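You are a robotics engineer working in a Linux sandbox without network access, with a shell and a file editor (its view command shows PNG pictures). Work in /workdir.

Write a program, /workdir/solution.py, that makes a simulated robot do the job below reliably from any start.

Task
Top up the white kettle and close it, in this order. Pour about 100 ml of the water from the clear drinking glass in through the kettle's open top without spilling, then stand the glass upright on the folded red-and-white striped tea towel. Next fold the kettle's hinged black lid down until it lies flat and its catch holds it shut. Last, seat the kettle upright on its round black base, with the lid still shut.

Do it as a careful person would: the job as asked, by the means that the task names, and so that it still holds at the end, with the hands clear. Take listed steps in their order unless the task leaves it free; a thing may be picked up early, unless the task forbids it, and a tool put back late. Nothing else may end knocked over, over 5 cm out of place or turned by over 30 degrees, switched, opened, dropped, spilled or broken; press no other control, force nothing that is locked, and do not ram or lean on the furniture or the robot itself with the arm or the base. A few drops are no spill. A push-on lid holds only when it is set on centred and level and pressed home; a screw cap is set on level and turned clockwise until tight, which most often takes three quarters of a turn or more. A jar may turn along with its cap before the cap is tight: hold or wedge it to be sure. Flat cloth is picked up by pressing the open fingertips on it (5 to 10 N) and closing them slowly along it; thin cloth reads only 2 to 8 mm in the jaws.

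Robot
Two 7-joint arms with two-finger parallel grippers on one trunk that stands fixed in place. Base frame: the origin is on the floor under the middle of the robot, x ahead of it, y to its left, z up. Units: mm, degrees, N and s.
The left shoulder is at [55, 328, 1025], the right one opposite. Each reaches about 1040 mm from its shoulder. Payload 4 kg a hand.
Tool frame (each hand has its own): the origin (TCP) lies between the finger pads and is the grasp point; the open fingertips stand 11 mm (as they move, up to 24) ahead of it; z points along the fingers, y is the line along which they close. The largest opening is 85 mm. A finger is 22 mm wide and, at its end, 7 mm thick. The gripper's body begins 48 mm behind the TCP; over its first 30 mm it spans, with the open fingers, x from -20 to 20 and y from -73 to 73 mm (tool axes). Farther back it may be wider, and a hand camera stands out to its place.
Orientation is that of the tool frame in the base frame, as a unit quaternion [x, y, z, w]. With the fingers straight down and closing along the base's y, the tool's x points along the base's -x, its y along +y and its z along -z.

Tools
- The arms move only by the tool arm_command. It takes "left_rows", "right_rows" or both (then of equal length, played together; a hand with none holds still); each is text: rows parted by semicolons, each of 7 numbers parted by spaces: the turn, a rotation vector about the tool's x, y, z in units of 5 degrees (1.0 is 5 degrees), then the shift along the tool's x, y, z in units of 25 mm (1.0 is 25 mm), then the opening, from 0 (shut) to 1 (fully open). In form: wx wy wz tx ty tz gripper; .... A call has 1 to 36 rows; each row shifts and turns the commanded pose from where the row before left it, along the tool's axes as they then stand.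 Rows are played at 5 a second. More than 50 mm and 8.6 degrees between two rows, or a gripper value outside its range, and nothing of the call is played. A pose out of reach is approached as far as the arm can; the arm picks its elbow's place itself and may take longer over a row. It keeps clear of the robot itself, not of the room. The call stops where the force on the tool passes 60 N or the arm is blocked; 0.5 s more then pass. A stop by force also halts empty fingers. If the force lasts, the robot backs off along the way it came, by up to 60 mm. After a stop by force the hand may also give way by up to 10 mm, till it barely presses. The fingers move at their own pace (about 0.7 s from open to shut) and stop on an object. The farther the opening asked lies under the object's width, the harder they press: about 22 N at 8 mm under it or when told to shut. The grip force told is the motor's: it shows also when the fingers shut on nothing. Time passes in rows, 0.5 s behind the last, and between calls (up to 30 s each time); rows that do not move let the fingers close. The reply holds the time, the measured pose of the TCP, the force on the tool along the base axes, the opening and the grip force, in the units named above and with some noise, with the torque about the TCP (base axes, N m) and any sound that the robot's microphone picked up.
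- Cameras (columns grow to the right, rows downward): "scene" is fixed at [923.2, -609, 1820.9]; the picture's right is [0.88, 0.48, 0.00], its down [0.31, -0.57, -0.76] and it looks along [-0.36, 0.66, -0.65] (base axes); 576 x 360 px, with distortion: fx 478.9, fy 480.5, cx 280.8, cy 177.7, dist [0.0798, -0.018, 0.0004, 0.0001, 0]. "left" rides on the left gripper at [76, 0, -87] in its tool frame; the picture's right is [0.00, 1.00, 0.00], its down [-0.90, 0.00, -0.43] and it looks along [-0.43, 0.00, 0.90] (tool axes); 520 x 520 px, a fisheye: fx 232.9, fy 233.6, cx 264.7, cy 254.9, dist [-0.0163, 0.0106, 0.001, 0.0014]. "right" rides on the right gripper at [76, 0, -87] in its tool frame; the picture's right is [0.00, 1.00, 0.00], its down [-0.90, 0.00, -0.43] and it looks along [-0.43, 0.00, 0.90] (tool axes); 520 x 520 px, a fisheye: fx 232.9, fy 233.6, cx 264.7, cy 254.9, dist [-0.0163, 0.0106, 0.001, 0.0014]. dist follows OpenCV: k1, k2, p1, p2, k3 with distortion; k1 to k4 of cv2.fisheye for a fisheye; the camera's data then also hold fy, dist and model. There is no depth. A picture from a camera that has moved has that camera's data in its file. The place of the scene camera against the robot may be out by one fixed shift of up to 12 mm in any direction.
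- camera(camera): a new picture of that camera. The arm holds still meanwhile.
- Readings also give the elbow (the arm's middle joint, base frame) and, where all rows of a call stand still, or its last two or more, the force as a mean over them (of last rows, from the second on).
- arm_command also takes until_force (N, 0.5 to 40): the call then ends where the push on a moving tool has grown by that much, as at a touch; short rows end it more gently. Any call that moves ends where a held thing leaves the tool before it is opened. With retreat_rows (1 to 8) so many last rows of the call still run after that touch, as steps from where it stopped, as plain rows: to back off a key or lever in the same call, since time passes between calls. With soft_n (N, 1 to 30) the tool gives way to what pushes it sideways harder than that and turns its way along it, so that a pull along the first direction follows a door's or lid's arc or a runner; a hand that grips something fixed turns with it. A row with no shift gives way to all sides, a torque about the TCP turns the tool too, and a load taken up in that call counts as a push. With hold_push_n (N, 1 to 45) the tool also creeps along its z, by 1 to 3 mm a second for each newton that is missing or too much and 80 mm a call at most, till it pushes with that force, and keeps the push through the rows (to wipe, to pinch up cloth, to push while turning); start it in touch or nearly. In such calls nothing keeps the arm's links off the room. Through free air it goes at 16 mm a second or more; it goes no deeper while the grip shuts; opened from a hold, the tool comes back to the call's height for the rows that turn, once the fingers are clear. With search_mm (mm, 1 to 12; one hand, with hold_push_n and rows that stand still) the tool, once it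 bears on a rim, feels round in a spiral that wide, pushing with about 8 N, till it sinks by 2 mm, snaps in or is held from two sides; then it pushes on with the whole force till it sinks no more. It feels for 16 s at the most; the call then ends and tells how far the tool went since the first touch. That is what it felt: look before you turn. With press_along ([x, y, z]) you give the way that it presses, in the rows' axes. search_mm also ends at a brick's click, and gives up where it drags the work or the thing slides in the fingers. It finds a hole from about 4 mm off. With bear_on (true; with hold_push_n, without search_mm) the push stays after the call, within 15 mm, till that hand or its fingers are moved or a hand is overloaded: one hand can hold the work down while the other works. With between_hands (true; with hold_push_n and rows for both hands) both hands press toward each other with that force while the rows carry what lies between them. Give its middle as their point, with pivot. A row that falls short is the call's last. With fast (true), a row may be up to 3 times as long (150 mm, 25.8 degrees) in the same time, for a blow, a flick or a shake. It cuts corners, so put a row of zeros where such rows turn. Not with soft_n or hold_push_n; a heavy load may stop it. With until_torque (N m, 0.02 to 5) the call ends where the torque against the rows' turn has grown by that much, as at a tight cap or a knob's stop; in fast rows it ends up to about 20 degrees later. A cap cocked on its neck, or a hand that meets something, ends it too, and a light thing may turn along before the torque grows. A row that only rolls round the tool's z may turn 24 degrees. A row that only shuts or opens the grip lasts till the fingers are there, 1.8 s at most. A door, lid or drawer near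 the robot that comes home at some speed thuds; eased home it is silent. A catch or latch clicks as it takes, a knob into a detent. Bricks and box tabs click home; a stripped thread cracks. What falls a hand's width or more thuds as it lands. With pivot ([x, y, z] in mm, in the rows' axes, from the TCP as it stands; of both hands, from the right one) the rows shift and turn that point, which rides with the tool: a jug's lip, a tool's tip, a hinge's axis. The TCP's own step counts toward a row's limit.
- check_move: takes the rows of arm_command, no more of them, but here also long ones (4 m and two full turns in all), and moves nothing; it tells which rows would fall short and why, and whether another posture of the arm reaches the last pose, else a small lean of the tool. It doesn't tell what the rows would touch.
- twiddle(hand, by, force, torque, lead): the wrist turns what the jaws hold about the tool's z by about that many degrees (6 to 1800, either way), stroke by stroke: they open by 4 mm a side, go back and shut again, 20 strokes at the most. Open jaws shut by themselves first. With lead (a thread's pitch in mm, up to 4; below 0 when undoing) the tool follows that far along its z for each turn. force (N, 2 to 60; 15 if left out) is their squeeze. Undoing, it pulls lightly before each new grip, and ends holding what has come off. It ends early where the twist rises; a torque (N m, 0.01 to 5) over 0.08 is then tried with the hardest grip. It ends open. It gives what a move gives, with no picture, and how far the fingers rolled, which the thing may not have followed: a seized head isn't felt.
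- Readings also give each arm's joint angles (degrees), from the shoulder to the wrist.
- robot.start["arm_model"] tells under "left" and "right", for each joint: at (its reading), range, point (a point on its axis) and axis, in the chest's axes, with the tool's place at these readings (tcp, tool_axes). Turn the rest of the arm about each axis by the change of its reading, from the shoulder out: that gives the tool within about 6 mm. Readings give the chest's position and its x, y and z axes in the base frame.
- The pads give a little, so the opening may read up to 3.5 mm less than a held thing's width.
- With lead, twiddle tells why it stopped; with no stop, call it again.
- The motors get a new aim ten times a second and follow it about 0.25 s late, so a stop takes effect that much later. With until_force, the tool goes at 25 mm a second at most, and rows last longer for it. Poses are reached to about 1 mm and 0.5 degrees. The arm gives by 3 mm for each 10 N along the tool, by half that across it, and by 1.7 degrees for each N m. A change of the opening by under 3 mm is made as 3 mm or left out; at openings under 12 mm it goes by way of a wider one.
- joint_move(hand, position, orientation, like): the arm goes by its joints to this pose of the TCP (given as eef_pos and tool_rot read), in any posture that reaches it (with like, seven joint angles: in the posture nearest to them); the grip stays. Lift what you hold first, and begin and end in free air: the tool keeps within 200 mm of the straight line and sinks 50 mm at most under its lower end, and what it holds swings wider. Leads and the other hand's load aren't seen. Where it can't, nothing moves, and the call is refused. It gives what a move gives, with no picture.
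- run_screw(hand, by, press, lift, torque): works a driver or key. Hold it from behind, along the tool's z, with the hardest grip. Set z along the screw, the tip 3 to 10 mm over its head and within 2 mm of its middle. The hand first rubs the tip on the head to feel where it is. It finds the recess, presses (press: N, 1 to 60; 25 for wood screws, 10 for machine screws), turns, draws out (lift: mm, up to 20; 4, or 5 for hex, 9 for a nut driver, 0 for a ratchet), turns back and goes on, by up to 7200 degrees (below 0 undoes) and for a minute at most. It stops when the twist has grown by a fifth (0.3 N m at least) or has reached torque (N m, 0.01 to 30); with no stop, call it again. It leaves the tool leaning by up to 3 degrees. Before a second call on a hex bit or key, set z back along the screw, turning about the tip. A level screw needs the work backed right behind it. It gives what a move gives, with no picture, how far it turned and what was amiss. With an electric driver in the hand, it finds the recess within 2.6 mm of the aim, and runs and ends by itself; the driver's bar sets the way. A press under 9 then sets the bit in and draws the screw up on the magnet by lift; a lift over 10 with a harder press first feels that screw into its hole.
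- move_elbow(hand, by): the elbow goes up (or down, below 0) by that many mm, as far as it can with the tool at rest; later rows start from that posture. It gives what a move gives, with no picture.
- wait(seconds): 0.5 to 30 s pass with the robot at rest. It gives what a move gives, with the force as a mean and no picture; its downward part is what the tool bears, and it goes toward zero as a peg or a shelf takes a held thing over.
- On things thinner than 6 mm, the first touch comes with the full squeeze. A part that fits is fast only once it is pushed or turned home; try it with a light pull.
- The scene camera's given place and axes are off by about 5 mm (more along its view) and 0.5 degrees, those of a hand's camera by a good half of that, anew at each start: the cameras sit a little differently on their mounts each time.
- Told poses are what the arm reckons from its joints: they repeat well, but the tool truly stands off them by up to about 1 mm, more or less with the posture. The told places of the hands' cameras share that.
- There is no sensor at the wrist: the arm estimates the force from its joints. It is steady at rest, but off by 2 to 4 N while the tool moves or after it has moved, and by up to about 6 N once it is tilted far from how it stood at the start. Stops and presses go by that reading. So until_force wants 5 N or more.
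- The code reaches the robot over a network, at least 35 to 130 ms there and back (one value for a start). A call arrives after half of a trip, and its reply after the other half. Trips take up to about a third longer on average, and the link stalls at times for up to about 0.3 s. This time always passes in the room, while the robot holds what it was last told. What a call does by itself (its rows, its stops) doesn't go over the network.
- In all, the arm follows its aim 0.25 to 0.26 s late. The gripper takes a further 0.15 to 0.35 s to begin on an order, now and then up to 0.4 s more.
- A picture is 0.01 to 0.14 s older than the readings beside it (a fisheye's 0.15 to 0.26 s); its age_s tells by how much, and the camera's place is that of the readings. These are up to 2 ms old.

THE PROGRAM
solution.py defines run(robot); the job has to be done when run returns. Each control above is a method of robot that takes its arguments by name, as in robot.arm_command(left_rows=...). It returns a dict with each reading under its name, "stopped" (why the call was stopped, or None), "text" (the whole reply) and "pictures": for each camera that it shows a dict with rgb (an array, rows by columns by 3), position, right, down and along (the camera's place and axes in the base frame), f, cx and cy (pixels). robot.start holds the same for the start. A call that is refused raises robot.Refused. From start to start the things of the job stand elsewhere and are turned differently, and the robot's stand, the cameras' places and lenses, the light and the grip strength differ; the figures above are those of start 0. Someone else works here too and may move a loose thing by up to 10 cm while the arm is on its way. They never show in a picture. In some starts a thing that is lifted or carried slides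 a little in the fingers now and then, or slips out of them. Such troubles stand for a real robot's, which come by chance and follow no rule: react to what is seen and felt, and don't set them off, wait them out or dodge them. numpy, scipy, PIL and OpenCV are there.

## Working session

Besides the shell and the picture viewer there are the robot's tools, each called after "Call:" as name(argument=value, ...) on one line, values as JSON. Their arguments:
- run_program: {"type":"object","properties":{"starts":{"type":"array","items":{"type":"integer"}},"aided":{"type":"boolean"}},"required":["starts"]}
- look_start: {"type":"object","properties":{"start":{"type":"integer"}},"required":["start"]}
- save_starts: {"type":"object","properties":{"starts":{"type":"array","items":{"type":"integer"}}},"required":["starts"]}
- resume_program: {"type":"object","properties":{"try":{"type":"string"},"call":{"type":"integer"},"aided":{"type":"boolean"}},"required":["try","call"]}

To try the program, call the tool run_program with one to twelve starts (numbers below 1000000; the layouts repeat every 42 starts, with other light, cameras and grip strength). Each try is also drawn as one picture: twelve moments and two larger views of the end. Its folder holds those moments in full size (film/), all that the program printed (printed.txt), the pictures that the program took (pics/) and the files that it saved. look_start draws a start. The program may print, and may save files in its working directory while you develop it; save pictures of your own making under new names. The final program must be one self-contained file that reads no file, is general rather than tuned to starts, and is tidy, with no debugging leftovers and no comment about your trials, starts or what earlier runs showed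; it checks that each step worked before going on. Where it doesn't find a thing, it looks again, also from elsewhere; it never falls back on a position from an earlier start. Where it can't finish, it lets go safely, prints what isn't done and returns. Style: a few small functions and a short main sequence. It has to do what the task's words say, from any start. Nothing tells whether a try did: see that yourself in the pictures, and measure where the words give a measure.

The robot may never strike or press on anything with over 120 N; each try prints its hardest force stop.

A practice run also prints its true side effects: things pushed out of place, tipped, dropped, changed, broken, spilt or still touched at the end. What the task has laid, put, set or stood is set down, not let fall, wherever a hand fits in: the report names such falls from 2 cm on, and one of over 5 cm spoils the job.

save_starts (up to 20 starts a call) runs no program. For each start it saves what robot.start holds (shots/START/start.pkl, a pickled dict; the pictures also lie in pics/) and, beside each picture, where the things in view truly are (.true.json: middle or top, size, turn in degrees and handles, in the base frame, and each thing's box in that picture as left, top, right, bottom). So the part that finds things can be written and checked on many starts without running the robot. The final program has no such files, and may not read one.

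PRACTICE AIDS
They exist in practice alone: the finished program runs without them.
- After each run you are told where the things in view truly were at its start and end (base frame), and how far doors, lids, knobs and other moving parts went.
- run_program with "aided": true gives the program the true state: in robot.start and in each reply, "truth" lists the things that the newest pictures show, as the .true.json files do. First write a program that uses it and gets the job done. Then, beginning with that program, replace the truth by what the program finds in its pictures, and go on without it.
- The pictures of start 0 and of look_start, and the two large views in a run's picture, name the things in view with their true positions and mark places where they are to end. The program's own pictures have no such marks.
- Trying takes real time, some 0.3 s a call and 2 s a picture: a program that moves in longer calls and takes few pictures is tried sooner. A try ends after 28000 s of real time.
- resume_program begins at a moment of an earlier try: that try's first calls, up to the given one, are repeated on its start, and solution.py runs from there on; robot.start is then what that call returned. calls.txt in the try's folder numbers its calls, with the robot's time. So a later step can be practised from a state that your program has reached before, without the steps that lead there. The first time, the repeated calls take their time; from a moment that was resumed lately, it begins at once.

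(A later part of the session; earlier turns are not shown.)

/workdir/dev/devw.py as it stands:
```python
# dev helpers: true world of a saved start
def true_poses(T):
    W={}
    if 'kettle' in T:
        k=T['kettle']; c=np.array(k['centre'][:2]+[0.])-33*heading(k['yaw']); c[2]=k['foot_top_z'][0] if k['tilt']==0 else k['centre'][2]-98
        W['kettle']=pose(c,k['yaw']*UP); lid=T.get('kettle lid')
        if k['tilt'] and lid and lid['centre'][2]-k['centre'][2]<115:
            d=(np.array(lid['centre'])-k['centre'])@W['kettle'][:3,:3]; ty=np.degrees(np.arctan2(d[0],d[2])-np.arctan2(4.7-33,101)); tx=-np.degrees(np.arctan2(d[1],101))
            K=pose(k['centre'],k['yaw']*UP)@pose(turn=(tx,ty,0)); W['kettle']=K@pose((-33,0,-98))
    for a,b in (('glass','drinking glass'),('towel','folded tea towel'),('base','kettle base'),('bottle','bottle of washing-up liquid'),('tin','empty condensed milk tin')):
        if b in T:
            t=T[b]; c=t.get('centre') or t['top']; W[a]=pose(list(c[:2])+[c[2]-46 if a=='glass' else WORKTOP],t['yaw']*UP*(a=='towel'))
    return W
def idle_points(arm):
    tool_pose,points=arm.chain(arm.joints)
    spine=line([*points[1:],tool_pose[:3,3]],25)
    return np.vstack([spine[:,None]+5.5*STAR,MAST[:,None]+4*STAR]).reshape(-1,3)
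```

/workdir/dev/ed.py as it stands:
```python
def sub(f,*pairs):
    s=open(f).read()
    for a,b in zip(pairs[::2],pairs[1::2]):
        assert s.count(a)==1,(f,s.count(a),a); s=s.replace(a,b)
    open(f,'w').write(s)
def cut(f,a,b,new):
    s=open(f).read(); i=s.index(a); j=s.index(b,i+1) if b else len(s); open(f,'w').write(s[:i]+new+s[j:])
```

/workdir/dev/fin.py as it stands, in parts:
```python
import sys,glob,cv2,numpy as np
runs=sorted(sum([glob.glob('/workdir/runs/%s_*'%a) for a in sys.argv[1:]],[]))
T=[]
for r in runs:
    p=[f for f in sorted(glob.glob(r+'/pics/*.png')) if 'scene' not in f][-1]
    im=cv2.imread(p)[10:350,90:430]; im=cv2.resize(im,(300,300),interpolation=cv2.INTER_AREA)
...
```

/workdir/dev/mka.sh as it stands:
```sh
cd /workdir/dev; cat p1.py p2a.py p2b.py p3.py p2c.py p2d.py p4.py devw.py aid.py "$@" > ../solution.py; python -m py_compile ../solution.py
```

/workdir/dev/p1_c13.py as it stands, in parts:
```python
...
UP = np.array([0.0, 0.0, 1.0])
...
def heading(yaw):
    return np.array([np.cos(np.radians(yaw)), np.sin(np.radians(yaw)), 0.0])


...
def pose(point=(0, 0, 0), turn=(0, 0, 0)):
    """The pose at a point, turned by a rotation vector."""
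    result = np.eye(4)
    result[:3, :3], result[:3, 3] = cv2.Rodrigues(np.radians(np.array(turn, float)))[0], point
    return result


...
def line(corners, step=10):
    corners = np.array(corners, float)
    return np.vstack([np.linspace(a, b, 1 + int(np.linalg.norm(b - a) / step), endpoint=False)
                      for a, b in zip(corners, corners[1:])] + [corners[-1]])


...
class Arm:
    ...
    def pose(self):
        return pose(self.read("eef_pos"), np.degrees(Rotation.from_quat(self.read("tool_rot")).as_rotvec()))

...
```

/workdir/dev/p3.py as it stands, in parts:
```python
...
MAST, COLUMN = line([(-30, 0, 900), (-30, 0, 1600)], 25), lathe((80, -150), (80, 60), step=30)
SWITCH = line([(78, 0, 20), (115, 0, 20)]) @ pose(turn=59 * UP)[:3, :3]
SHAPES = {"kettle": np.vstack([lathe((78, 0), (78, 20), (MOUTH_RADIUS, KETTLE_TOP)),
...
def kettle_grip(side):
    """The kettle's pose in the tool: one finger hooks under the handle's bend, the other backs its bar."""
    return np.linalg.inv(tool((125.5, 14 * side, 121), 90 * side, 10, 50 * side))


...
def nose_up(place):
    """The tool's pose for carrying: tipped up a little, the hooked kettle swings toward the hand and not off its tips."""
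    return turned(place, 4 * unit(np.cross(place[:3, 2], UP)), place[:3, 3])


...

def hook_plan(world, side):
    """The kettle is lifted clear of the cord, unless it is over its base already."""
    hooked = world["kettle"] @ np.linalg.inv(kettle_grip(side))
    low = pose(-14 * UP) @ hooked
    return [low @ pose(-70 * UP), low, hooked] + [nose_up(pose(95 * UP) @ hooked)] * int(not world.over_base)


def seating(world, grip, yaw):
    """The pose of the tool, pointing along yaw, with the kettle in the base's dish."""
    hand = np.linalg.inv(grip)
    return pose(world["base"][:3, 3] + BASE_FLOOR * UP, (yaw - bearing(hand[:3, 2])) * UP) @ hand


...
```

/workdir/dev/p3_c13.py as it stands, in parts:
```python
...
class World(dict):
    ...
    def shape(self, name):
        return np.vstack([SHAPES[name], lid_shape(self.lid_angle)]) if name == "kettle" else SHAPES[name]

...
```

```bash
cd /workdir/dev
cat > mo.py <<'E'
import sys,glob,cv2,numpy as np
run=glob.glob('/workdir/runs/%s'%sys.argv[1])[0]; a,b=int(sys.argv[2]),int(sys.argv[3]); kind=sys.argv[4] if len(sys.argv)>4 else 'hand'
crop=[int(x) for x in sys.argv[5:9]]
T=[]
for f in sorted(glob.glob(run+'/pics/*.png')):
    n=int(f.split('/')[-1].split('_')[0])
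    if a<=n<=b and (('scene' in f)==(kind=='scene')):
        im=cv2.imread(f)
        if crop: im=im[crop[1]:crop[3],crop[0]:crop[2]]
        im=cv2.resize(im,(300,300*im.shape[0]//im.shape[1]),interpolation=cv2.INTER_AREA if im.shape[1]>300 else cv2.INTER_CUBIC); cv2.putText(im,str(n),(4,16),0,0.55,(0,255,255),2); T.append(im)
while len(T)%4: T.append(np.zeros_like(T[0]))
cv2.imwrite('v.png',np.vstack([np.hstack(T[i:i+4]) for i in range(0,len(T),4)]))
E
ls ../runs/070_start12629/pics | grep -v json | tr '\n' ' '; echo; awk '{print $1,$2,substr($4,1,4)}' ../runs/070_start12629/calls.txt | sed -n '225,348p' | tr '\n' ';'; python mo.py 070_start12629 270 400; cat ../runs/070_start12629/pics/000_scene.json | head -30
```

```text
000_left.png 000_right.png 000_scene.png 010_left.png 012_scene.png 015_left.png 016_scene.png 019_left.png 020_scene.png 028_left.png 029_scene.png 034_left.png 035_scene.png 055_left.png 056_scene.png 064_left.png 065_scene.png 081_left.png 082_scene.png 088_left.png 089_scene.png 092_left.png 093_scene.png 096_left.png 097_scene.png 100_left.png 101_scene.png 107_left.png 108_scene.png 111_left.png 112_scene.png 115_left.png 116_scene.png 119_left.png 120_scene.png 135_left.png 136_scene.png 144_left.png 145_scene.png 159_left.png 160_scene.png 164_left.png 165_scene.png 181_left.png 182_scene.png 205_left.png 206_scene.png 209_left.png 210_scene.png 232_left.png 233_scene.png 246_left.png 247_scene.png 250_left.png 251_scene.png 272_left.png 273_scene.png 286_left.png 287_scene.png 290_left.png 291_scene.png 296_left.png 297_scene.png 307_left.png 308_scene.png 313_left.png 314_scene.png 329_left.png 330_scene.png 338_left.png 339_scene.png 344_left.png 345_scene.png 348_left.png 349_scene.png 353_left.png 354_scene.png 359_left.png 360_scene.png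 373_left.png 374_scene.png 376_left.png 377_scene.png 
225 324.1 came;226 327.9 arm_;227 329.1 arm_;228 330.4 join;229 331.5 join;230 333.5 join;231 334.8 join;232 336.2 join;233 337.7 join;234 339.2 join;235 340.7 join;236 342.0 join;237 343.2 join;238 344.4 join;239 345.4 join;240 346.5 join;241 347.7 join;242 349.6 arm_;243 351.2 arm_;244 352.5 wait;245 352.6 came;246 352.7 came;247 356.8 arm_;248 358.7 join;249 360.2 join;250 361.7 join;251 362.9 join;252 364.4 join;253 365.5 join;254 367.4 join;255 368.8 join;256 370.4 join;257 371.7 wait;258 371.8 came;259 371.9 came;260 373.6 join;261 374.9 wait;262 375.0 came;263 375.1 came;264 380.6 arm_;265 383.0 arm_;266 384.1 arm_;267 385.4 wait;268 385.5 came;269 385.6 came;270 387.7 arm_;271 389.5 join;272 390.5 join;273 392.1 join;274 393.8 join;275 395.6 join;276 397.2 join;277 398.3 join;278 399.6 wait;279 399.6 came;280 399.8 came;281 401.6 arm_;282 403.4 join;283 404.7 join;284 406.0 wait;285 406.1 came;286 406.1 came;287 410.1 join;288 411.4 join;289 412.7 join;290 414.4 join;291 415.9 join;292 417.7 join;293 419.3 join;294 420.9 join;295 422.3 join;296 424.0 join;297 425.4 join;298 426.9 join;299 428.2 wait;300 428.3 came;301 428.4 came;302 431.8 arm_;303 433.6 arm_;304 434.8 arm_;305 436.5 arm_;306 439.4 arm_;307 443.4 arm_;308 444.7 wait;309 444.8 came;310 444.9 came;311 450.3 join;312 451.8 join;313 454.3 join;314 455.6 wait;315 455.7 came;316 455.8 came;317 461.8 arm_;318 463.0 wait;319 463.1 came;320 463.2 came;321 468.1 arm_;322 469.2 arm_;323 470.5 wait;324 470.6 came;325 470.7 came;326 474.1 arm_;327 475.1 arm_;328 478.1 arm_;329 479.4 wait;330 479.5 came;331 479.6 came;332 481.2 arm_;333 483.0 join;334 484.3 join;335 485.7 join;336 487.2 join;337 488.7 join;338 490.2 join;339 491.6 join;340 493.0 join;341 494.8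 join;342 496.0 join;343 497.3 wait;344 497.4 came;345 497.5 came;346 499.6 wait;347 499.7 came;348 499.8 came;{"position": [846.5, -446.1, 1978.5], "right": [0.9764, 0.216, 0.0], "down": [0.1788, -0.8082, -0.5612], "along": [-0.1212, 0.5479, -0.8277], "f": 478.9, "cx": 280.8, "cy": 177.7, "fy": 480.5, "dist": [0.0798, -0.018, 0.0004, 0.0001, 0], "model": "radial", "age_s": 0.036}
```

View /workdir/dev/v.png

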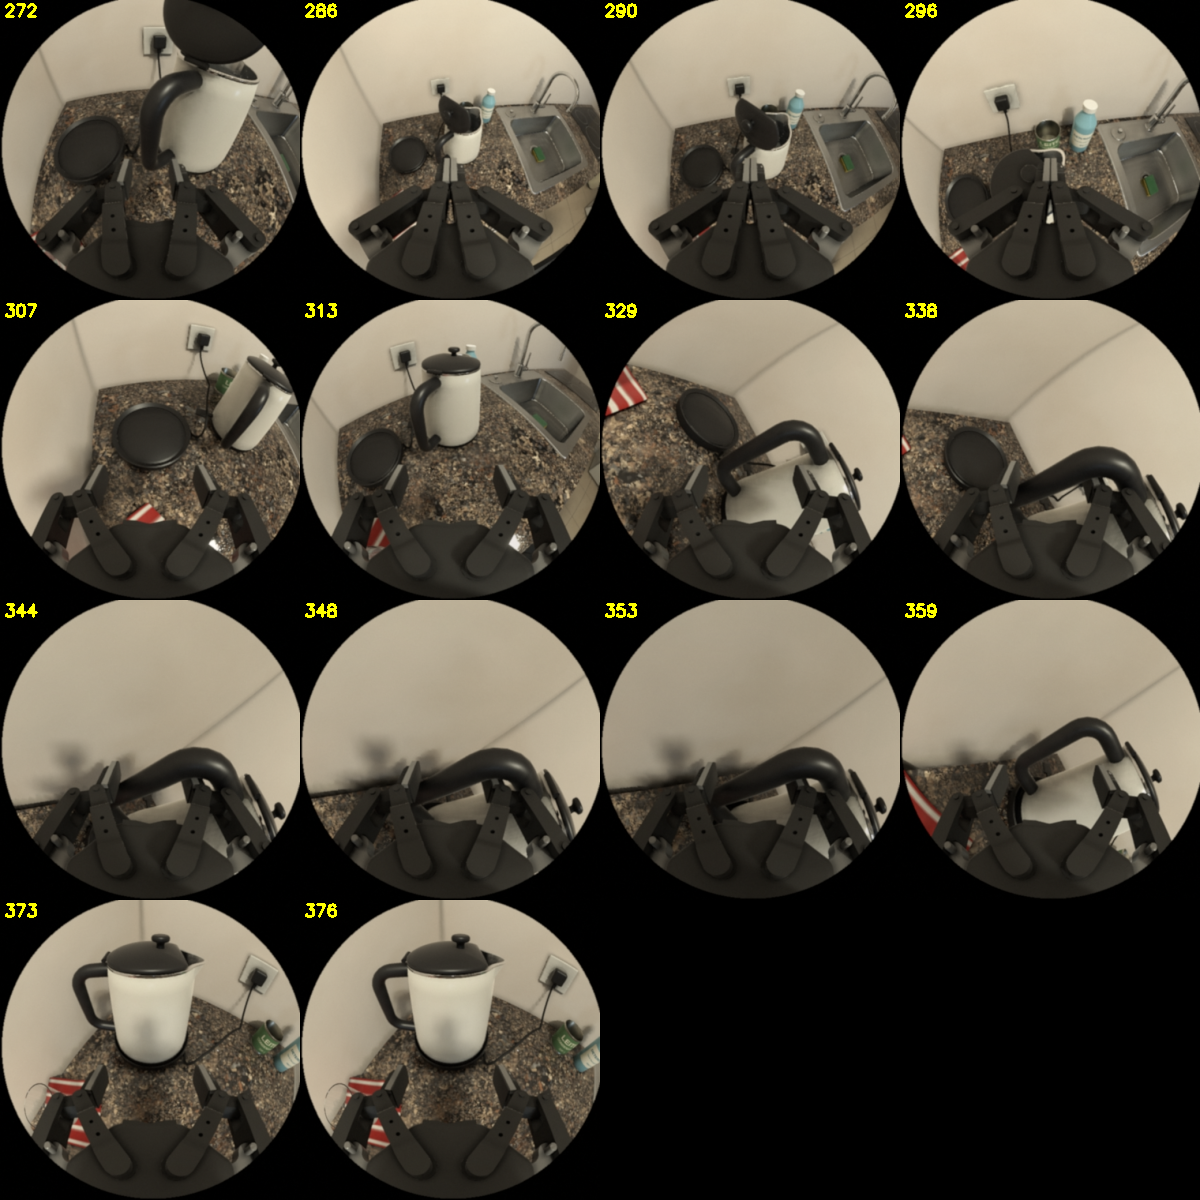

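```bash
cd /workdir; printf 'def run(robot):\n    robot.wait(seconds=0.5)\n' > solution.py
```

```text
(no output)
```

Call:
resume_program(try="070_start12629", call=305)

```text
start 12629: the program ran to its end; ended at 438 s after 1 calls; force stops 0; side effects: kettle is still touched; picture: runs/071_start12629/film.png
truly, at the start (base frame, mm): drinking glass middle [777.0, -70.0, 956.0], turned -91.0 degrees; kettle middle [893.0, 109.0, 1008.0], turned -102.0 degrees; folded tea towel middle [662.0, 445.0, 918.0], turned 31.0 degrees; kettle lid middle [889.0, 88.0, 1166.0], turned to 81.8 degrees (shut 0.0, open 82.0); kettle base top [921.0, 383.0, 927.0], turned 86.0 degrees
truly, at the end (base frame, mm): drinking glass middle [662.0, 445.0, 973.0], turned -71.0 degrees; kettle middle [893.0, 172.0, 1008.0], turned 120.0 degrees; folded tea towel middle [662.0, 445.0, 918.0], turned 31.0 degrees; kettle lid middle [906.0, 148.0, 1109.0], turned to -0.0 degrees (shut 0.0, open 82.0); kettle base top [921.0, 383.0, 927.0], turned 86.0 degrees; kettle base cord middle [1001.0, 224.0, 972.0]; kettle base middle [921.0, 383.0, 921.0], turned 176.0 degrees; top kitchen unit drawer middle [775.0, 249.0, 787.0], slid to 0.0 (shut 0.0, open 475.0); kettle base plug middle [1138.0, 190.0, 1080.0], turned -90.0 degrees; empty condensed milk tin middle [1080.0, 80.0, 951.0], turned -180.0 degrees; bottle of washing-up liquid middle [1058.0, -19.0, 1002.0], turned -90.0 degrees; washing-up liquid cap middle [1058.0, -19.0, 1091.0], turned -90.0 degrees; second kitchen unit drawer middle [775.0, 249.0, 642.0], slid to 0.0 (shut 0.0, open 475.0)
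truly, parts that move: kettle lid turns from 0 (shut) to 82 (open) degrees: 81.8 at the start, -0 to 81.9 on the way, -0 at the end; kettle switch turns from 0 (shut) to 14 (open) degrees: 0 at the start, 0 to 0.1 on the way, 0 at the end; top kitchen unit drawer slides from 0 (shut) to 475 (open) mm: 0 at the start, 0 to 0 on the way, 0 at the end; second kitchen unit drawer slides from 0 (shut) to 475 (open) mm: 0 at the start, 0 to 0 on the way, 0 at the end; tap spout turns from 0 (shut) to 60 (open) degrees: 0 at the start, 0 to 0 on the way, 0 at the end
```

Call:
resume_program(try="070_start12629", call=307)

```text
start 12629: the program ran to its end; ended at 445 s after 1 calls; force stops 0; side effects: kettle is still touched; picture: runs/072_start12629/film.png
truly, at the start (base frame, mm): drinking glass middle [777.0, -70.0, 956.0], turned -91.0 degrees; kettle middle [893.0, 109.0, 1008.0], turned -102.0 degrees; folded tea towel middle [662.0, 445.0, 918.0], turned 31.0 degrees; kettle lid middle [889.0, 88.0, 1166.0], turned to 81.8 degrees (shut 0.0, open 82.0); kettle base top [921.0, 383.0, 927.0], turned 86.0 degrees
truly, at the end (base frame, mm): drinking glass middle [662.0, 445.0, 973.0], turned -71.0 degrees; kettle middle [887.0, 167.0, 1103.0], turned 116.0 degrees; folded tea towel middle [662.0, 445.0, 918.0], turned 31.0 degrees; kettle lid middle [894.0, 143.0, 1205.0], turned to -0.0 degrees (shut 0.0, open 82.0); kettle base top [932.0, 380.0, 927.0], turned 95.0 degrees; kettle base cord middle [1001.0, 229.0, 997.0]; kettle base middle [932.0, 380.0, 922.0], turned -175.0 degrees; kettle base plug middle [1138.0, 190.0, 1080.0], turned -90.0 degrees; empty condensed milk tin middle [1080.0, 80.0, 951.0], turned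 -180.0 degrees; washing-up liquid cap middle [1058.0, -19.0, 1091.0], turned -90.0 degrees; top kitchen unit drawer middle [775.0, 249.0, 787.0], slid to 0.0 (shut 0.0, open 475.0); bottle of washing-up liquid middle [1058.0, -19.0, 1002.0], turned -90.0 degrees
truly, parts that move: kettle lid turns from 0 (shut) to 82 (open) degrees: 81.8 at the start, -0 to 81.8 on the way, -0 at the end; top kitchen unit drawer slides from 0 (shut) to 475 (open) mm: 0 at the start, 0 to 0 on the way, 0 at the end; second kitchen unit drawer slides from 0 (shut) to 475 (open) mm: 0 at the start, 0 to 0 on the way, 0 at the end
```

```bash
cd /workdir/dev; python mo.py 070_start12629 290 350 scene 120 20 330 190
```

```text
(no output)
```

View /workdir/dev/v.png

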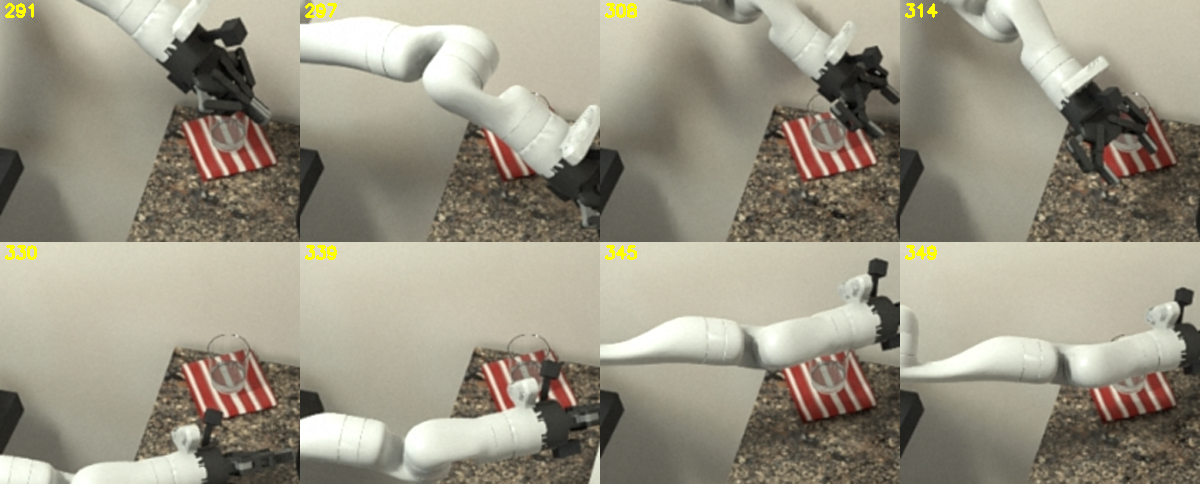

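```bash
cd /workdir/dev; ls ../runs/070_start12628/pics | grep -v json | grep -v scene | tr '\n' ' '; echo; awk '{print $1,$2,substr($4,1,4)}' ../runs/070_start12628/calls.txt | sed -n '170,300p' | tr '\n' ';'; python mo.py 070_start12628 225 400
```

```text
000_left.png 000_right.png 011_left.png 015_left.png 019_left.png 028_left.png 037_left.png 060_left.png 069_left.png 083_left.png 093_left.png 097_left.png 101_left.png 105_left.png 112_left.png 116_left.png 120_left.png 124_left.png 142_left.png 151_left.png 158_left.png 162_left.png 174_left.png 185_left.png 189_left.png 195_left.png 203_left.png 209_left.png 222_left.png 231_left.png 237_left.png 243_left.png 258_left.png 262_left.png 265_left.png 270_left.png 278_left.png 286_left.png 289_left.png 293_left.png 298_left.png 304_left.png 315_left.png 318_left.png 
170 256.0 arm_;171 257.7 arm_;172 259.0 wait;173 259.1 came;174 259.3 came;175 261.4 arm_;176 263.2 join;177 265.0 join;178 266.9 join;179 268.7 join;180 270.0 wait;181 270.1 came;182 270.2 came;183 272.0 arm_;184 274.4 join;185 276.1 join;186 277.4 wait;187 277.5 came;188 277.6 came;189 279.3 join;190 280.9 join;191 282.5 join;192 283.9 join;193 285.6 join;194 287.5 join;195 289.9 join;196 291.4 join;197 293.1 join;198 294.4 wait;199 294.6 came;200 294.7 came;201 295.8 arm_;202 297.8 arm_;203 299.0 arm_;204 301.0 arm_;205 303.0 arm_;206 307.0 arm_;207 308.3 wait;208 308.4 came;209 308.5 came;210 312.8 join;211 314.4 join;212 315.9 join;213 317.1 wait;214 317.3 came;215 317.4 came;216 320.0 arm_;217 321.4 arm_;218 324.2 arm_;219 325.5 wait;220 325.6 came;221 325.8 came;222 334.4 arm_;223 336.0 join;224 337.7 join;225 339.0 join;226 340.3 join;227 341.6 join;228 343.0 join;229 344.5 join;230 345.9 join;231 347.6 join;232 349.5 join;233 350.8 wait;234 350.9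 came;235 351.0 came;236 363.3 join;237 364.6 wait;238 364.7 came;239 364.8 came;240 366.6 wait;241 366.7 came;242 366.8 came;243 369.0 arm_;244 369.9 join;245 371.2 wait;246 371.3 came;247 371.4 came;248 373.8 join;249 375.2 join;250 376.7 join;251 378.5 join;252 380.1 join;253 381.4 wait;254 381.5 came;255 381.6 came;256 383.2 arm_;257 385.0 arm_;258 386.2 arm_;259 389.1 arm_;260 390.9 arm_;261 392.3 wait;262 392.4 came;263 392.5 came;264 395.6 wait;265 395.7 came;266 395.8 came;267 403.8 arm_;268 405.1 wait;269 405.2 came;270 405.4 came;271 411.5 arm_;272 412.6 arm_;273 413.9 wait;274 414.0 came;275 414.1 came;276 417.2 arm_;277 418.1 arm_;278 421.1 arm_;279 422.4 wait;280 422.6 came;281 422.6 came;282 424.2 arm_;283 426.0 join;284 427.5 join;285 429.2 join;286 430.8 join;287 432.4 join;288 433.9 join;289 435.3 join;290 436.6 wait;291 436.8 came;292 436.9 came;293 439.0 wait;294 439.1 came;295 439.2 came;
```

View /workdir/dev/v.png

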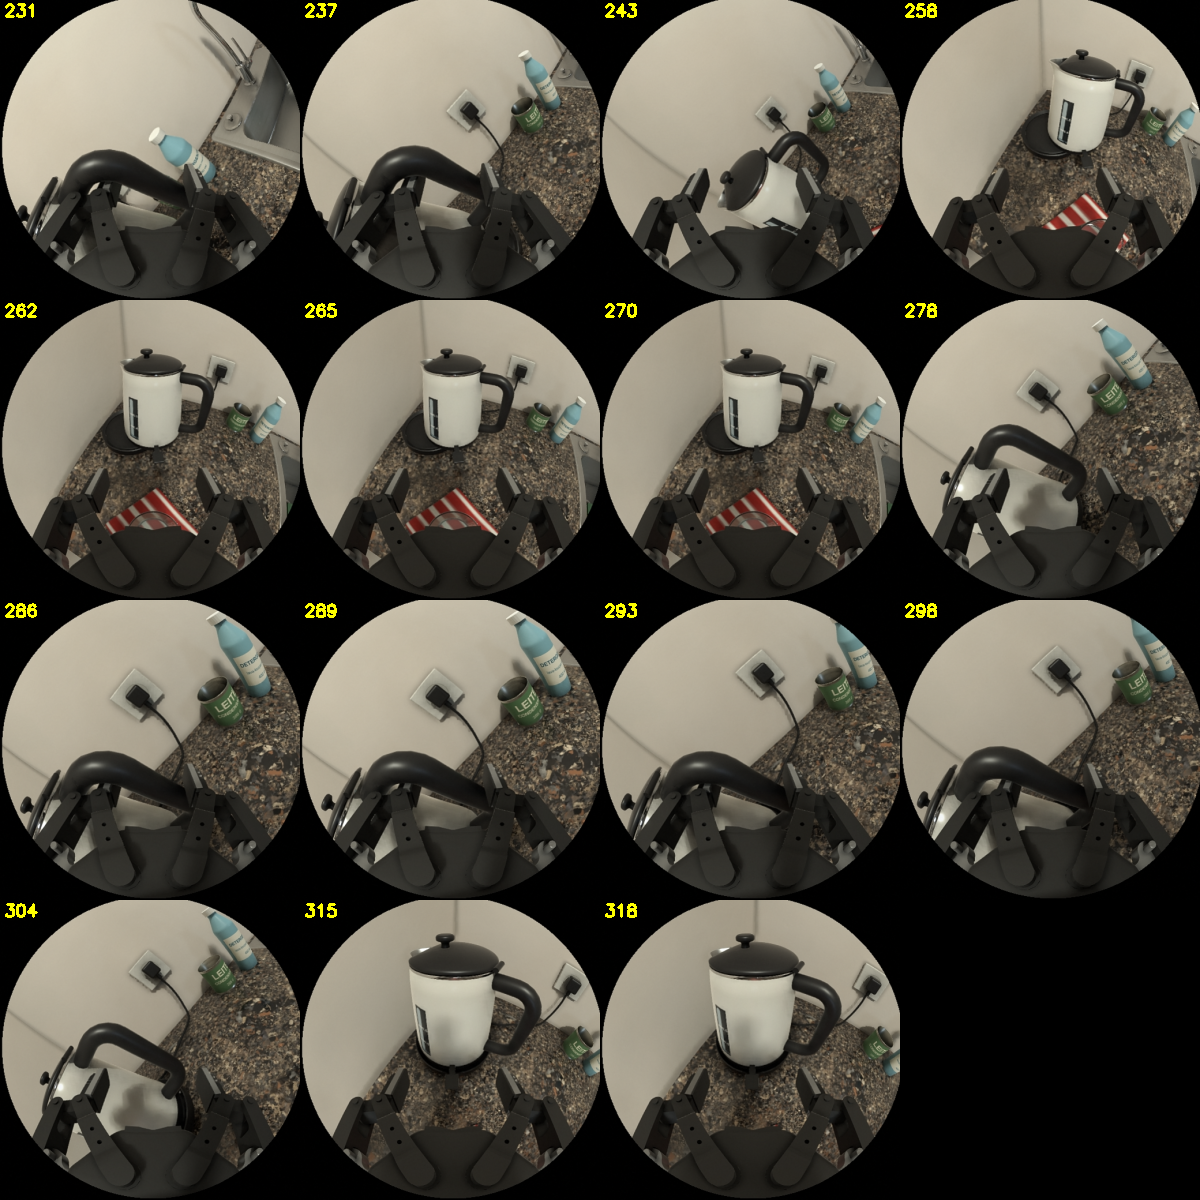

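```bash
cd /workdir/dev; python - <<'E'
from ed import *
sub('p3.py',
"SWITCH = line([(78, 0, 20), (115, 0, 20)]) @ pose(turn=59 * UP)[:3, :3]",
"SWITCH_WAY = heading(-59)\nSWITCH = line([78 * SWITCH_WAY, 115 * SWITCH_WAY]) + 20 * UP")
cut('p3.py','def hook_plan','def seating','''def hook_plan(world, side):
    """A kettle that is not over its base yet is lifted; if its switch points ahead, it first backs out from under the cord."""
    hooked = world["kettle"] @ np.linalg.inv(kettle_grip(side))
    low, back = pose(-14 * UP) @ hooked, -50 * (side < 0) * world["kettle"][:3, :3] @ SWITCH_WAY
    lift = [nose_up(pose(back + rise * UP) @ hooked) for rise in (25, 95)]
    return [low @ pose(-70 * UP), low, hooked] + ([] if world.over_base else lift)


''')
E
grep -n "def hook_kettle" -A 20 p4.py; sh mka.sh
```

```text
294:def hook_kettle(arm, world, side):
295-    """Hook the handle and lift the kettle. Tells whether it hangs as it should; if not, it is down again."""
296-    arm.grip(OPEN)
297-    inspect(arm, world, "kettle")
298-    _, plan = approach(arm, world, "kettle", lambda: {side: hook_plan(world, side)}, to_hold=("kettle", kettle_grip(side)))
299-    arm.go(plan[:2], 12)
300-    arm.tare, arm.taken_from = arm.tare + arm.weight, world["kettle"]
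301-    arm.go(plan[2:3], 5)
302-    arm.grip(HOOK_OPENING)
303-    arm.load = "kettle", hanging_grip(side)
304-    arm.follow([pose(22 * UP) @ plan[2]], 4)
305-    if arm.weight > 8:
306-        arm.go(plan[3:], 6)
307-        observe(arm, world)
308-        if apart(arm.load[1], hanging_grip(side))[1] < 18:
309-            return True
310-    arm.go(plan[2:3], 4)
311-    return False
312-
313-
314-def lower_kettle(arm, world, side):
```

Call:
run_program(starts=[12629,16829,16801,16805,16817,16822,16827,16836])

```text
start 12629: the program ran to its end; ended at 491 s after 347 calls; force stops 0; side effects: none; picture: runs/073_start12629/film.png
truly, at the start (base frame, mm): drinking glass middle [777.0, -70.0, 956.0], turned -91.0 degrees; kettle middle [893.0, 109.0, 1008.0], turned -102.0 degrees; folded tea towel middle [662.0, 445.0, 918.0], turned 31.0 degrees; kettle lid middle [889.0, 88.0, 1166.0], turned to 81.8 degrees (shut 0.0, open 82.0); kettle base top [921.0, 383.0, 927.0], turned 86.0 degrees
truly, at the end (base frame, mm): drinking glass middle [656.0, 441.0, 973.0], turned -74.0 degrees; kettle middle [900.0, 408.0, 1024.0], turned 127.0 degrees; folded tea towel middle [662.0, 445.0, 918.0], turned 31.0 degrees; kettle lid middle [916.0, 385.0, 1125.0], turned to -0.0 degrees (shut 0.0, open 82.0); kettle base top [921.0, 383.0, 927.0], turned 86.0 degrees; kettle base middle [921.0, 383.0, 921.0], turned 176.0 degrees; kettle base cord middle [1001.0, 224.0, 972.0]; top kitchen unit drawer middle [775.0, 249.0, 787.0], slid to 0.0 (shut 0.0, open 475.0); kettle base plug middle [1138.0, 190.0, 1080.0], turned -90.0 degrees; empty condensed milk tin middle [1080.0, 80.0, 951.0], turned -180.0 degrees; washing-up liquid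 cap middle [1058.0, -19.0, 1091.0], turned -90.0 degrees; bottle of washing-up liquid middle [1058.0, -19.0, 1002.0], turned -90.0 degrees; second kitchen unit drawer middle [775.0, 249.0, 642.0], slid to 0.0 (shut 0.0, open 475.0)
truly, parts that move: kettle lid turns from 0 (shut) to 82 (open) degrees: 81.8 at the start, -0 to 81.9 on the way, -0 at the end; kettle switch turns from 0 (shut) to 14 (open) degrees: 0 at the start, 0 to 0 on the way, 0 at the end; top kitchen unit drawer slides from 0 (shut) to 475 (open) mm: 0 at the start, 0 to 0 on the way, 0 at the end; second kitchen unit drawer slides from 0 (shut) to 475 (open) mm: 0 at the start, 0 to 0 on the way, 0 at the end; tap spout turns from 0 (shut) to 60 (open) degrees: 0 at the start, 0 to 0 on the way, 0 at the end
l w2 ODD bottle [576.4  99.5] ODD tin [476.4  79.5]About 100 ml were poured.
 [266 click]All done.
 cpu67

start 16829: the program ran to its end; ended at 457 s after 291 calls; force stops 0; side effects: none; picture: runs/073_start16829/film.png
truly, at the start (base frame, mm): drinking glass middle [777.0, -70.0, 956.0], turned -91.0 degrees; kettle middle [893.0, 109.0, 1008.0], turned -102.0 degrees; folded tea towel middle [662.0, 445.0, 918.0], turned 31.0 degrees; kettle lid middle [889.0, 88.0, 1166.0], turned to 81.8 degrees (shut 0.0, open 82.0); kettle base top [921.0, 383.0, 927.0], turned 86.0 degrees
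truly, at the end (base frame, mm): drinking glass middle [659.0, 440.0, 973.0], turned -71.0 degrees; kettle middle [921.0, 352.0, 1024.0], turned -93.0 degrees; folded tea towel middle [662.0, 445.0, 918.0], turned 31.0 degrees; kettle lid middle [924.0, 380.0, 1125.0], turned to -0.0 degrees (shut 0.0, open 82.0); kettle base top [921.0, 383.0, 927.0], turned 86.0 degrees; kettle switch middle [824.0, 334.0, 948.0], turned to 0.0 degrees (shut 0.0, open 14.0); kettle base middle [921.0, 383.0, 921.0], turned 176.0 degrees; kettle base cord middle [1001.0, 224.0, 972.0]; top kitchen unit drawer middle [775.0, 249.0, 787.0], slid to 0.0 (shut 0.0, open 475.0); kettle base plug middle [1138.0, 190.0, 1080.0], turned -90.0 degrees; empty condensed milk tin middle [1080.0, 80.0, 951.0], turned -180.0 degrees; washing-up liquid cap middle [1058.0, -19.0, 1091.0], turned -90.0 degrees; bottle of washing-up liquid middle [1058.0, -19.0, 1002.0], turned -90.0 degrees; second kitchen unit drawer middle [775.0, 249.0, 642.0], slid to 0.0 (shut 0.0, open 475.0)
truly, parts that move: kettle lid turns from 0 (shut) to 82 (open) degrees: 81.8 at the start, -0 to 81.9 on the way, -0 at the end; kettle switch turns from 0 (shut) to 14 (open) degrees: 0 at the start, 0 to 0 on the way, 0 at the end; top kitchen unit drawer slides from 0 (shut) to 475 (open) mm: 0 at the start, 0 to 0 on the way, 0 at the end; second kitchen unit drawer slides from 0 (shut) to 475 (open) mm: 0 at the start, 0 to 0 on the way, 0 at the end; tap spout turns from 0 (shut) to 60 (open) degrees: 0 at the start, 0 to 0 on the way, 0 at the end
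l w2 ODD bottle [578.5  87.6] ODD tin [478.4  96.8]About 100 ml were poured.
 [204 click]All done.
 cpu104

start 16801: the program ran to its end; ended at 377 s after 254 calls; force stops 0; side effects: none; picture: runs/073_start16801/film.png
truly, at the start (base frame, mm): drinking glass middle [608.0, 65.0, 956.0], turned 143.0 degrees; kettle middle [881.0, -23.0, 1008.0], turned 89.0 degrees; folded tea towel middle [604.0, 340.0, 918.0], turned 143.0 degrees; kettle lid middle [880.0, -1.0, 1166.0], turned to 81.8 degrees (shut 0.0, open 82.0); kettle base top [953.0, 324.0, 927.0], turned -107.0 degrees
truly, at the end (base frame, mm): drinking glass middle [600.0, 339.0, 973.0], turned 174.0 degrees; kettle middle [932.0, 350.0, 1024.0], turned 131.0 degrees; folded tea towel middle [604.0, 340.0, 918.0], turned 144.0 degrees; kettle lid middle [950.0, 328.0, 1125.0], turned to -0.0 degrees (shut 0.0, open 82.0); kettle base middle [953.0, 324.0, 921.0], turned -17.0 degrees; kettle base cord middle [1048.0, 277.0, 962.0]; kettle base plug middle [1088.0, 140.0, 1080.0], turned -90.0 degrees; top kitchen unit drawer middle [725.0, 199.0, 787.0], slid to 0.0 (shut 0.0, open 475.0); empty condensed milk tin middle [1030.0, 30.0, 951.0], turned -180.0 degrees; washing-up liquid cap middle [1008.0, -69.0, 1091.0], turned -90.0 degrees; bottle of washing-up liquid middle [1008.0, -69.0, 1002.0], turned -90.0 degrees; second kitchen unit drawer middle [725.0, 199.0, 642.0], slid to 0.0 (shut 0.0, open 475.0)
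truly, parts that move: kettle lid turns from 0 (shut) to 82 (open) degrees: 81.8 at the start, -0 to 81.9 on the way, -0 at the end; kettle switch turns from 0 (shut) to 14 (open) degrees: 0 at the start, 0 to 0 on the way, 0 at the end; top kitchen unit drawer slides from 0 (shut) to 475 (open) mm: 0 at the start, 0 to 0 on the way, 0 at the end; tap spout turns from 0 (shut) to 60 (open) degrees: 0 at the start, 0 to 0 on the way, 0 at the end; second kitchen unit drawer slides from 0 (shut) to 475 (open) mm: 0 at the start, 0 to 0 on the way, 0 at the end
l w2About 96 ml were poured.
 [172 click]All done.
 cpu64

start 16805: the program ran to its end; ended at 528 s after 385 calls; force stops 0; side effects: none; picture: runs/073_start16805/film.png
truly, at the start (base frame, mm): drinking glass middle [655.0, 134.0, 956.0], turned 72.0 degrees; kettle middle [914.0, 33.0, 1008.0], turned -89.0 degrees; folded tea towel middle [646.0, 362.0, 918.0], turned 129.0 degrees; kettle lid middle [915.0, 11.0, 1166.0], turned to 81.8 degrees (shut 0.0, open 82.0); kettle base top [934.0, 329.0, 927.0], turned 163.0 degrees
truly, at the end (base frame, mm): drinking glass middle [645.0, 362.0, 973.0], turned 72.0 degrees; kettle middle [917.0, 355.0, 1024.0], turned 130.0 degrees; folded tea towel middle [646.0, 362.0, 918.0], turned 129.0 degrees; kettle lid middle [935.0, 333.0, 1125.0], turned to -0.0 degrees (shut 0.0, open 82.0); kettle base middle [934.0, 329.0, 921.0], turned -107.0 degrees; kettle base cord middle [1075.0, 176.0, 943.0]; top kitchen unit drawer middle [775.0, 199.0, 787.0], slid to 0.0 (shut 0.0, open 475.0); kettle base plug middle [1138.0, 140.0, 1080.0], turned -90.0 degrees; empty condensed milk tin middle [1080.0, 30.0, 951.0], turned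 -180.0 degrees; washing-up liquid cap middle [1058.0, -69.0, 1091.0], turned -90.0 degrees; bottle of washing-up liquid middle [1058.0, -69.0, 1002.0], turned -90.0 degrees; second kitchen unit drawer middle [775.0, 199.0, 642.0], slid to 0.0 (shut 0.0, open 475.0)
truly, parts that move: kettle lid turns from 0 (shut) to 82 (open) degrees: 81.8 at the start, -0 to 81.9 on the way, -0 at the end; kettle switch turns from 0 (shut) to 14 (open) degrees: 0 at the start, 0 to 0 on the way, 0 at the end; top kitchen unit drawer slides from 0 (shut) to 475 (open) mm: 0 at the start, 0 to 0 on the way, 0 at the end; second kitchen unit drawer slides from 0 (shut) to 475 (open) mm: 0 at the start, 0 to 0 on the way, 0 at the end; tap spout turns from 0 (shut) to 60 (open) degrees: 0 at the start, 0 to 0 on the way, 0 at the end
l w2About 96 ml were poured.
 [283 click]All done.
 cpu54

start 16817: the program ran to its end; ended at 350 s after 230 calls; force stops 0; side effects: none; picture: runs/073_start16817/film.png
truly, at the start (base frame, mm): drinking glass middle [445.0, -489.0, 956.0], turned -53.0 degrees; kettle middle [649.0, -579.0, 1008.0], turned 51.0 degrees; folded tea towel middle [640.0, -199.0, 918.0], turned -17.0 degrees; kettle lid middle [662.0, -562.0, 1166.0], turned to 81.8 degrees (shut 0.0, open 82.0); kettle base top [856.0, -394.0, 927.0], turned 33.0 degrees; door lever middle [8.0, 660.0, 1021.0], turned to -0.0 degrees (shut 0.0, open 40.0); kettle base cord middle [781.0, -567.0, 966.0]; kettle base middle [856.0, -394.0, 921.0], turned 123.0 degrees; kettle switch middle [739.0, -621.0, 932.0], turned to 0.0 degrees (shut 0.0, open 14.0)
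truly, at the end (base frame, mm): drinking glass middle [641.0, -196.0, 973.0], turned -40.0 degrees; kettle middle [830.0, -378.0, 1024.0], turned 148.0 degrees; folded tea towel middle [640.0, -199.0, 918.0], turned -17.0 degrees; kettle lid middle [854.0, -393.0, 1125.0], turned to -0.0 degrees (shut 0.0, open 82.0); kettle base cord middle [781.0, -567.0, 966.0]; kettle base plug middle [833.0, -705.0, 1080.0], turned -135.0 degrees; kettle base middle [856.0, -394.0, 921.0], turned 123.0 degrees; empty condensed milk tin middle [714.0, -742.0, 951.0], turned 135.0 degrees; door lever middle [8.0, 660.0, 1021.0], turned to -0.0 degrees (shut 0.0, open 40.0)
truly, parts that move: kettle lid turns from 0 (shut) to 82 (open) degrees: 81.8 at the start, -0 to 81.8 on the way, -0 at the end; door lever turns from 0 (shut) to 40 (open) degrees: -0 at the start, -0 to -0 on the way, -0 at the end; kettle switch turns from 0 (shut) to 14 (open) degrees: 0 at the start, 0 to 0 on the way, 0 at the end; tap spout turns from 0 (shut) to 60 (open) degrees: 0 at the start, 0 to 0 on the way, 0 at the end; second kitchen unit drawer slides from 0 (shut) to 475 (open) mm: 0 at the start, 0 to 0 on the way, 0 at the end
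r w2About 100 ml were poured.
 [139 click]All done.
 cpu61

start 16822: the program ran to its end; ended at 340 s after 236 calls; force stops 0; side effects: none; picture: runs/073_start16822/film.png
truly, at the start (base frame, mm): drinking glass middle [535.0, 380.0, 956.0], turned -1.0 degrees; kettle middle [577.0, 609.0, 1008.0], turned 105.0 degrees; folded tea towel middle [339.0, 456.0, 918.0], turned 28.0 degrees; kettle lid middle [571.0, 630.0, 1166.0], turned to 81.8 degrees (shut 0.0, open 82.0); kettle base top [480.0, 868.0, 927.0], turned 34.0 degrees; top kitchen unit drawer middle [408.0, 618.0, 787.0], slid to 0.0 (shut 0.0, open 475.0)
truly, at the end (base frame, mm): drinking glass middle [336.0, 454.0, 973.0], turned 8.0 degrees; kettle middle [469.0, 873.0, 1027.0], turned 179.0 degrees; folded tea towel middle [339.0, 456.0, 918.0], turned 29.0 degrees; kettle lid middle [493.0, 877.0, 1129.0], turned to -0.0 degrees (shut 0.0, open 82.0); kettle base cord middle [565.0, 823.0, 959.0]; kettle base middle [496.0, 867.0, 921.0], turned 131.0 degrees; kettle base plug middle [705.0, 833.0, 1080.0], turned -45.0 degrees; empty condensed milk tin middle [742.0, 714.0, 951.0], turned -135.0 degrees; washing-up liquid cap middle [797.0, 629.0, 1091.0], turned -45.0 degrees; bottle of washing-up liquid middle [797.0, 629.0, 1002.0], turned -45.0 degrees; top kitchen unit drawer middle [408.0, 618.0, 787.0], slid to 0.0 (shut 0.0, open 475.0)
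truly, parts that move: kettle lid turns from 0 (shut) to 82 (open) degrees: 81.8 at the start, -0 to 81.8 on the way, -0 at the end; top kitchen unit drawer slides from 0 (shut) to 475 (open) mm: 0 at the start, 0 to 0 on the way, 0 at the end; kettle switch turns from 0 (shut) to 14 (open) degrees: 0 at the start, 0 to 0 on the way, 0 at the end; tap spout turns from 0 (shut) to 60 (open) degrees: 0 at the start, 0 to 0 on the way, 0 at the end; second kitchen unit drawer slides from 0 (shut) to 475 (open) mm: 0 at the start, 0 to 0 on the way, 0 at the end
l w2About 104 ml were poured.
 [134 click]All done.
 cpu53

start 16827: the program ran to its end; ended at 3 s after 1 calls; force stops 0; side effects: none; picture: runs/073_start16827/film.png
truly, at the start (base frame, mm): drinking glass middle [913.0, -94.0, 956.0], turned 20.0 degrees; kettle middle [844.0, 81.0, 1008.0], turned -177.0 degrees; folded tea towel middle [570.0, 314.0, 918.0], turned -165.0 degrees; kettle lid middle [822.0, 80.0, 1166.0], turned to 81.8 degrees (shut 0.0, open 82.0); kettle base top [953.0, 324.0, 927.0], turned -107.0 degrees
truly, at the end (base frame, mm): drinking glass middle [913.0, -94.0, 956.0], turned 20.0 degrees; kettle middle [844.0, 81.0, 1008.0], turned -177.0 degrees; folded tea towel middle [570.0, 314.0, 918.0], turned -165.0 degrees; kettle lid middle [822.0, 80.0, 1166.0], turned to 81.8 degrees (shut 0.0, open 82.0); kettle base top [953.0, 324.0, 927.0], turned -107.0 degrees
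truly, parts that move: kettle lid turns from 0 (shut) to 82 (open) degrees: 81.8 at the start, 81.8 to 81.8 on the way, 81.8 at the end
solution.py:395: RuntimeWarning: Mean of empty slice.
  return plane[granite & (np.linalg.norm(plane - towel, axis=2) < 550)].mean(0)
  ret = um.true_divide(
 FAILED ValueError('cannot convert float NaN to integer') [('survey', 1681), ('survey', 1258), ('overlook', 1218), ('unwind', 257)] cpu0

start 16836: the program ran to its end; ended at 403 s after 287 calls; force stops 0; side effects: none; picture: runs/073_start16836/film.png
truly, at the start (base frame, mm): drinking glass middle [387.0, -359.0, 956.0], turned -87.0 degrees; kettle middle [603.0, -590.0, 1008.0], turned -147.0 degrees; folded tea towel middle [574.0, -286.0, 918.0], turned -105.0 degrees; kettle lid middle [585.0, -602.0, 1166.0], turned to 81.8 degrees (shut 0.0, open 82.0); kettle base top [868.0, -479.0, 927.0], turned -137.0 degrees; kettle switch middle [530.0, -522.0, 932.0], turned to 0.0 degrees (shut 0.0, open 14.0); door lever middle [8.0, 660.0, 1021.0], turned to -0.0 degrees (shut 0.0, open 40.0); top kitchen unit drawer middle [618.0, -408.0, 787.0], slid to 0.0 (shut 0.0, open 475.0)
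truly, at the end (base frame, mm): drinking glass middle [570.0, -283.0, 973.0], turned 162.0 degrees; kettle middle [831.0, -507.0, 1027.0], turned -157.0 degrees; folded tea towel middle [574.0, -286.0, 918.0], turned -105.0 degrees; kettle lid middle [852.0, -495.0, 1128.0], turned to -0.0 degrees (shut 0.0, open 82.0); kettle switch middle [776.0, -429.0, 946.0], turned to 0.0 degrees (shut 0.0, open 14.0); kettle base middle [867.0, -503.0, 921.0], turned -52.0 degrees; kettle base cord middle [872.0, -582.0, 956.0]; kettle base plug middle [833.0, -705.0, 1080.0], turned -135.0 degrees; door lever middle [8.0, 660.0, 1021.0], turned to -0.0 degrees (shut 0.0, open 40.0); empty condensed milk tin middle [714.0, -742.0, 951.0], turned 135.0 degrees; washing-up liquid cap middle [629.0, -797.0, 1091.0], turned -135.0 degrees; bottle of washing-up liquid middle [629.0, -797.0, 1002.0], turned -135.0 degrees
truly, parts that move: kettle lid turns from 0 (shut) to 82 (open) degrees: 81.8 at the start, -0 to 81.9 on the way, -0 at the end; kettle switch turns from 0 (shut) to 14 (open) degrees: 0 at the start, 0 to 0 on the way, 0 at the end; door lever turns from 0 (shut) to 40 (open) degrees: -0 at the start, -0 to -0 on the way, -0 at the end; top kitchen unit drawer slides from 0 (shut) to 475 (open) mm: 0 at the start, 0 to 0 on the way, 0 at the end; tap spout turns from 0 (shut) to 60 (open) degrees: 0 at the start, 0 to 0 on the way, 0 at the end; tap lever turns from 0 (shut) to 40 (open) degrees: -0 at the start, -0 to -0 on the way, -0 at the end; second kitchen unit drawer slides from 0 (shut) to 475 (open) mm: 0 at the start, 0 to 0 on the way, 0 at the end
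r w2About 96 ml were poured.
 [168 click]All done.
 cpu68
```

View /workdir/runs/073_start16827/pics/000_scene.png

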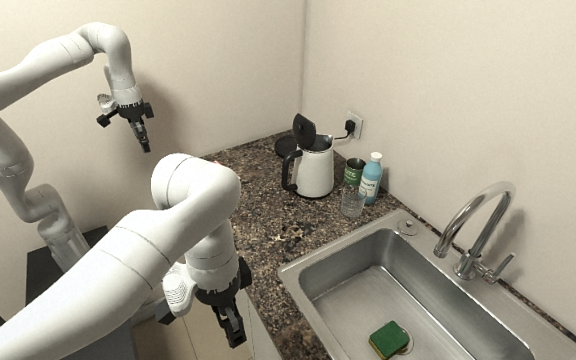

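```bash
cd /workdir/dev; cat ../runs/073_start16827/pics/000_scene.json; ls ../runs/073_start16827; cat ds.py; ls ../shots | wc -l; ls ../runs | wc -l; df -h /workdir | tail -1
```

```text
{"position": [318.6, -636.1, 1701.7], "right": [0.8624, -0.5061, 0.0], "down": [-0.32, -0.5453, -0.7748], "along": [0.3922, 0.6682, -0.6322], "f": 316.1, "cx": 280.8, "cy": 177.7, "fy": 317.1, "dist": [0.0798, -0.018, 0.0004, 0.0001, 0], "model": "radial", "age_s": 0.035}calls.txt
film
film.png
log.pkl
pics
printed.txt
solution.py
# dataset from logs
import pickle,sys,glob,time,os
for f in('p1','p2a','p2b','p3','p2c','p2d','p4','devw'): exec(open(f+'.py').read())
import util
np.set_printoptions(precision=1,suppress=True,linewidth=200)
class R: pass
def arm_at(D,reply,h=None):
    r=R(); r.start=D.M['start']; a=Arm(r,h or D.M['hand']); a.reply=reply; return a
def load_run(d):
    M,L=pickle.load(open(f'/workdir/runs/{d}/log.pkl','rb')); D=R(); D.name=d; D.M=M; D.L=L
    if 'middle' in M: D.plane=M['middle']+grid(*[np.arange(-600, 600, 2.5)] * 2, [0])[:, :, 0]
    c=f'/workdir/runs/{d}/cal.pkl'
    if 'cameras' in M: D.err,D.granite=zip(*M['cameras'].values())
    elif os.path.exists(c): D.err,D.bare,D.granite=pickle.load(open(c,'rb'))
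    return D
def pic(D,i):
    l=D.L[i]; k=int(l['cam']=='scene')
    return Picture(l['pic'],np.vstack([arm_at(D,l['last'],h).body for h in('left','right')]),D.err[k],D.granite[k])
def true_at(D,i):
    j=i+1 if i+1<len(D.L) and D.L[i]['cam']!='scene' and D.L[i+1]['cam']=='scene' else i
    return true_poses(D.L[j]['all'])
def world_at(D,i,when='before'):
    w=World(D.M['walls'],D.M['idle'],D.M.get('tiles')); w.update(D.L[i][when][0]); w.lid_angle=D.L[i][when][1]; return w
def names(pat='0[3-9]*'):
    return [d.split('/')[-2] for d in sorted(glob.glob(f'/workdir/runs/{pat}/log.pkl'))]
60
277
/dev/vda        252G   18G   65G  21% /
```

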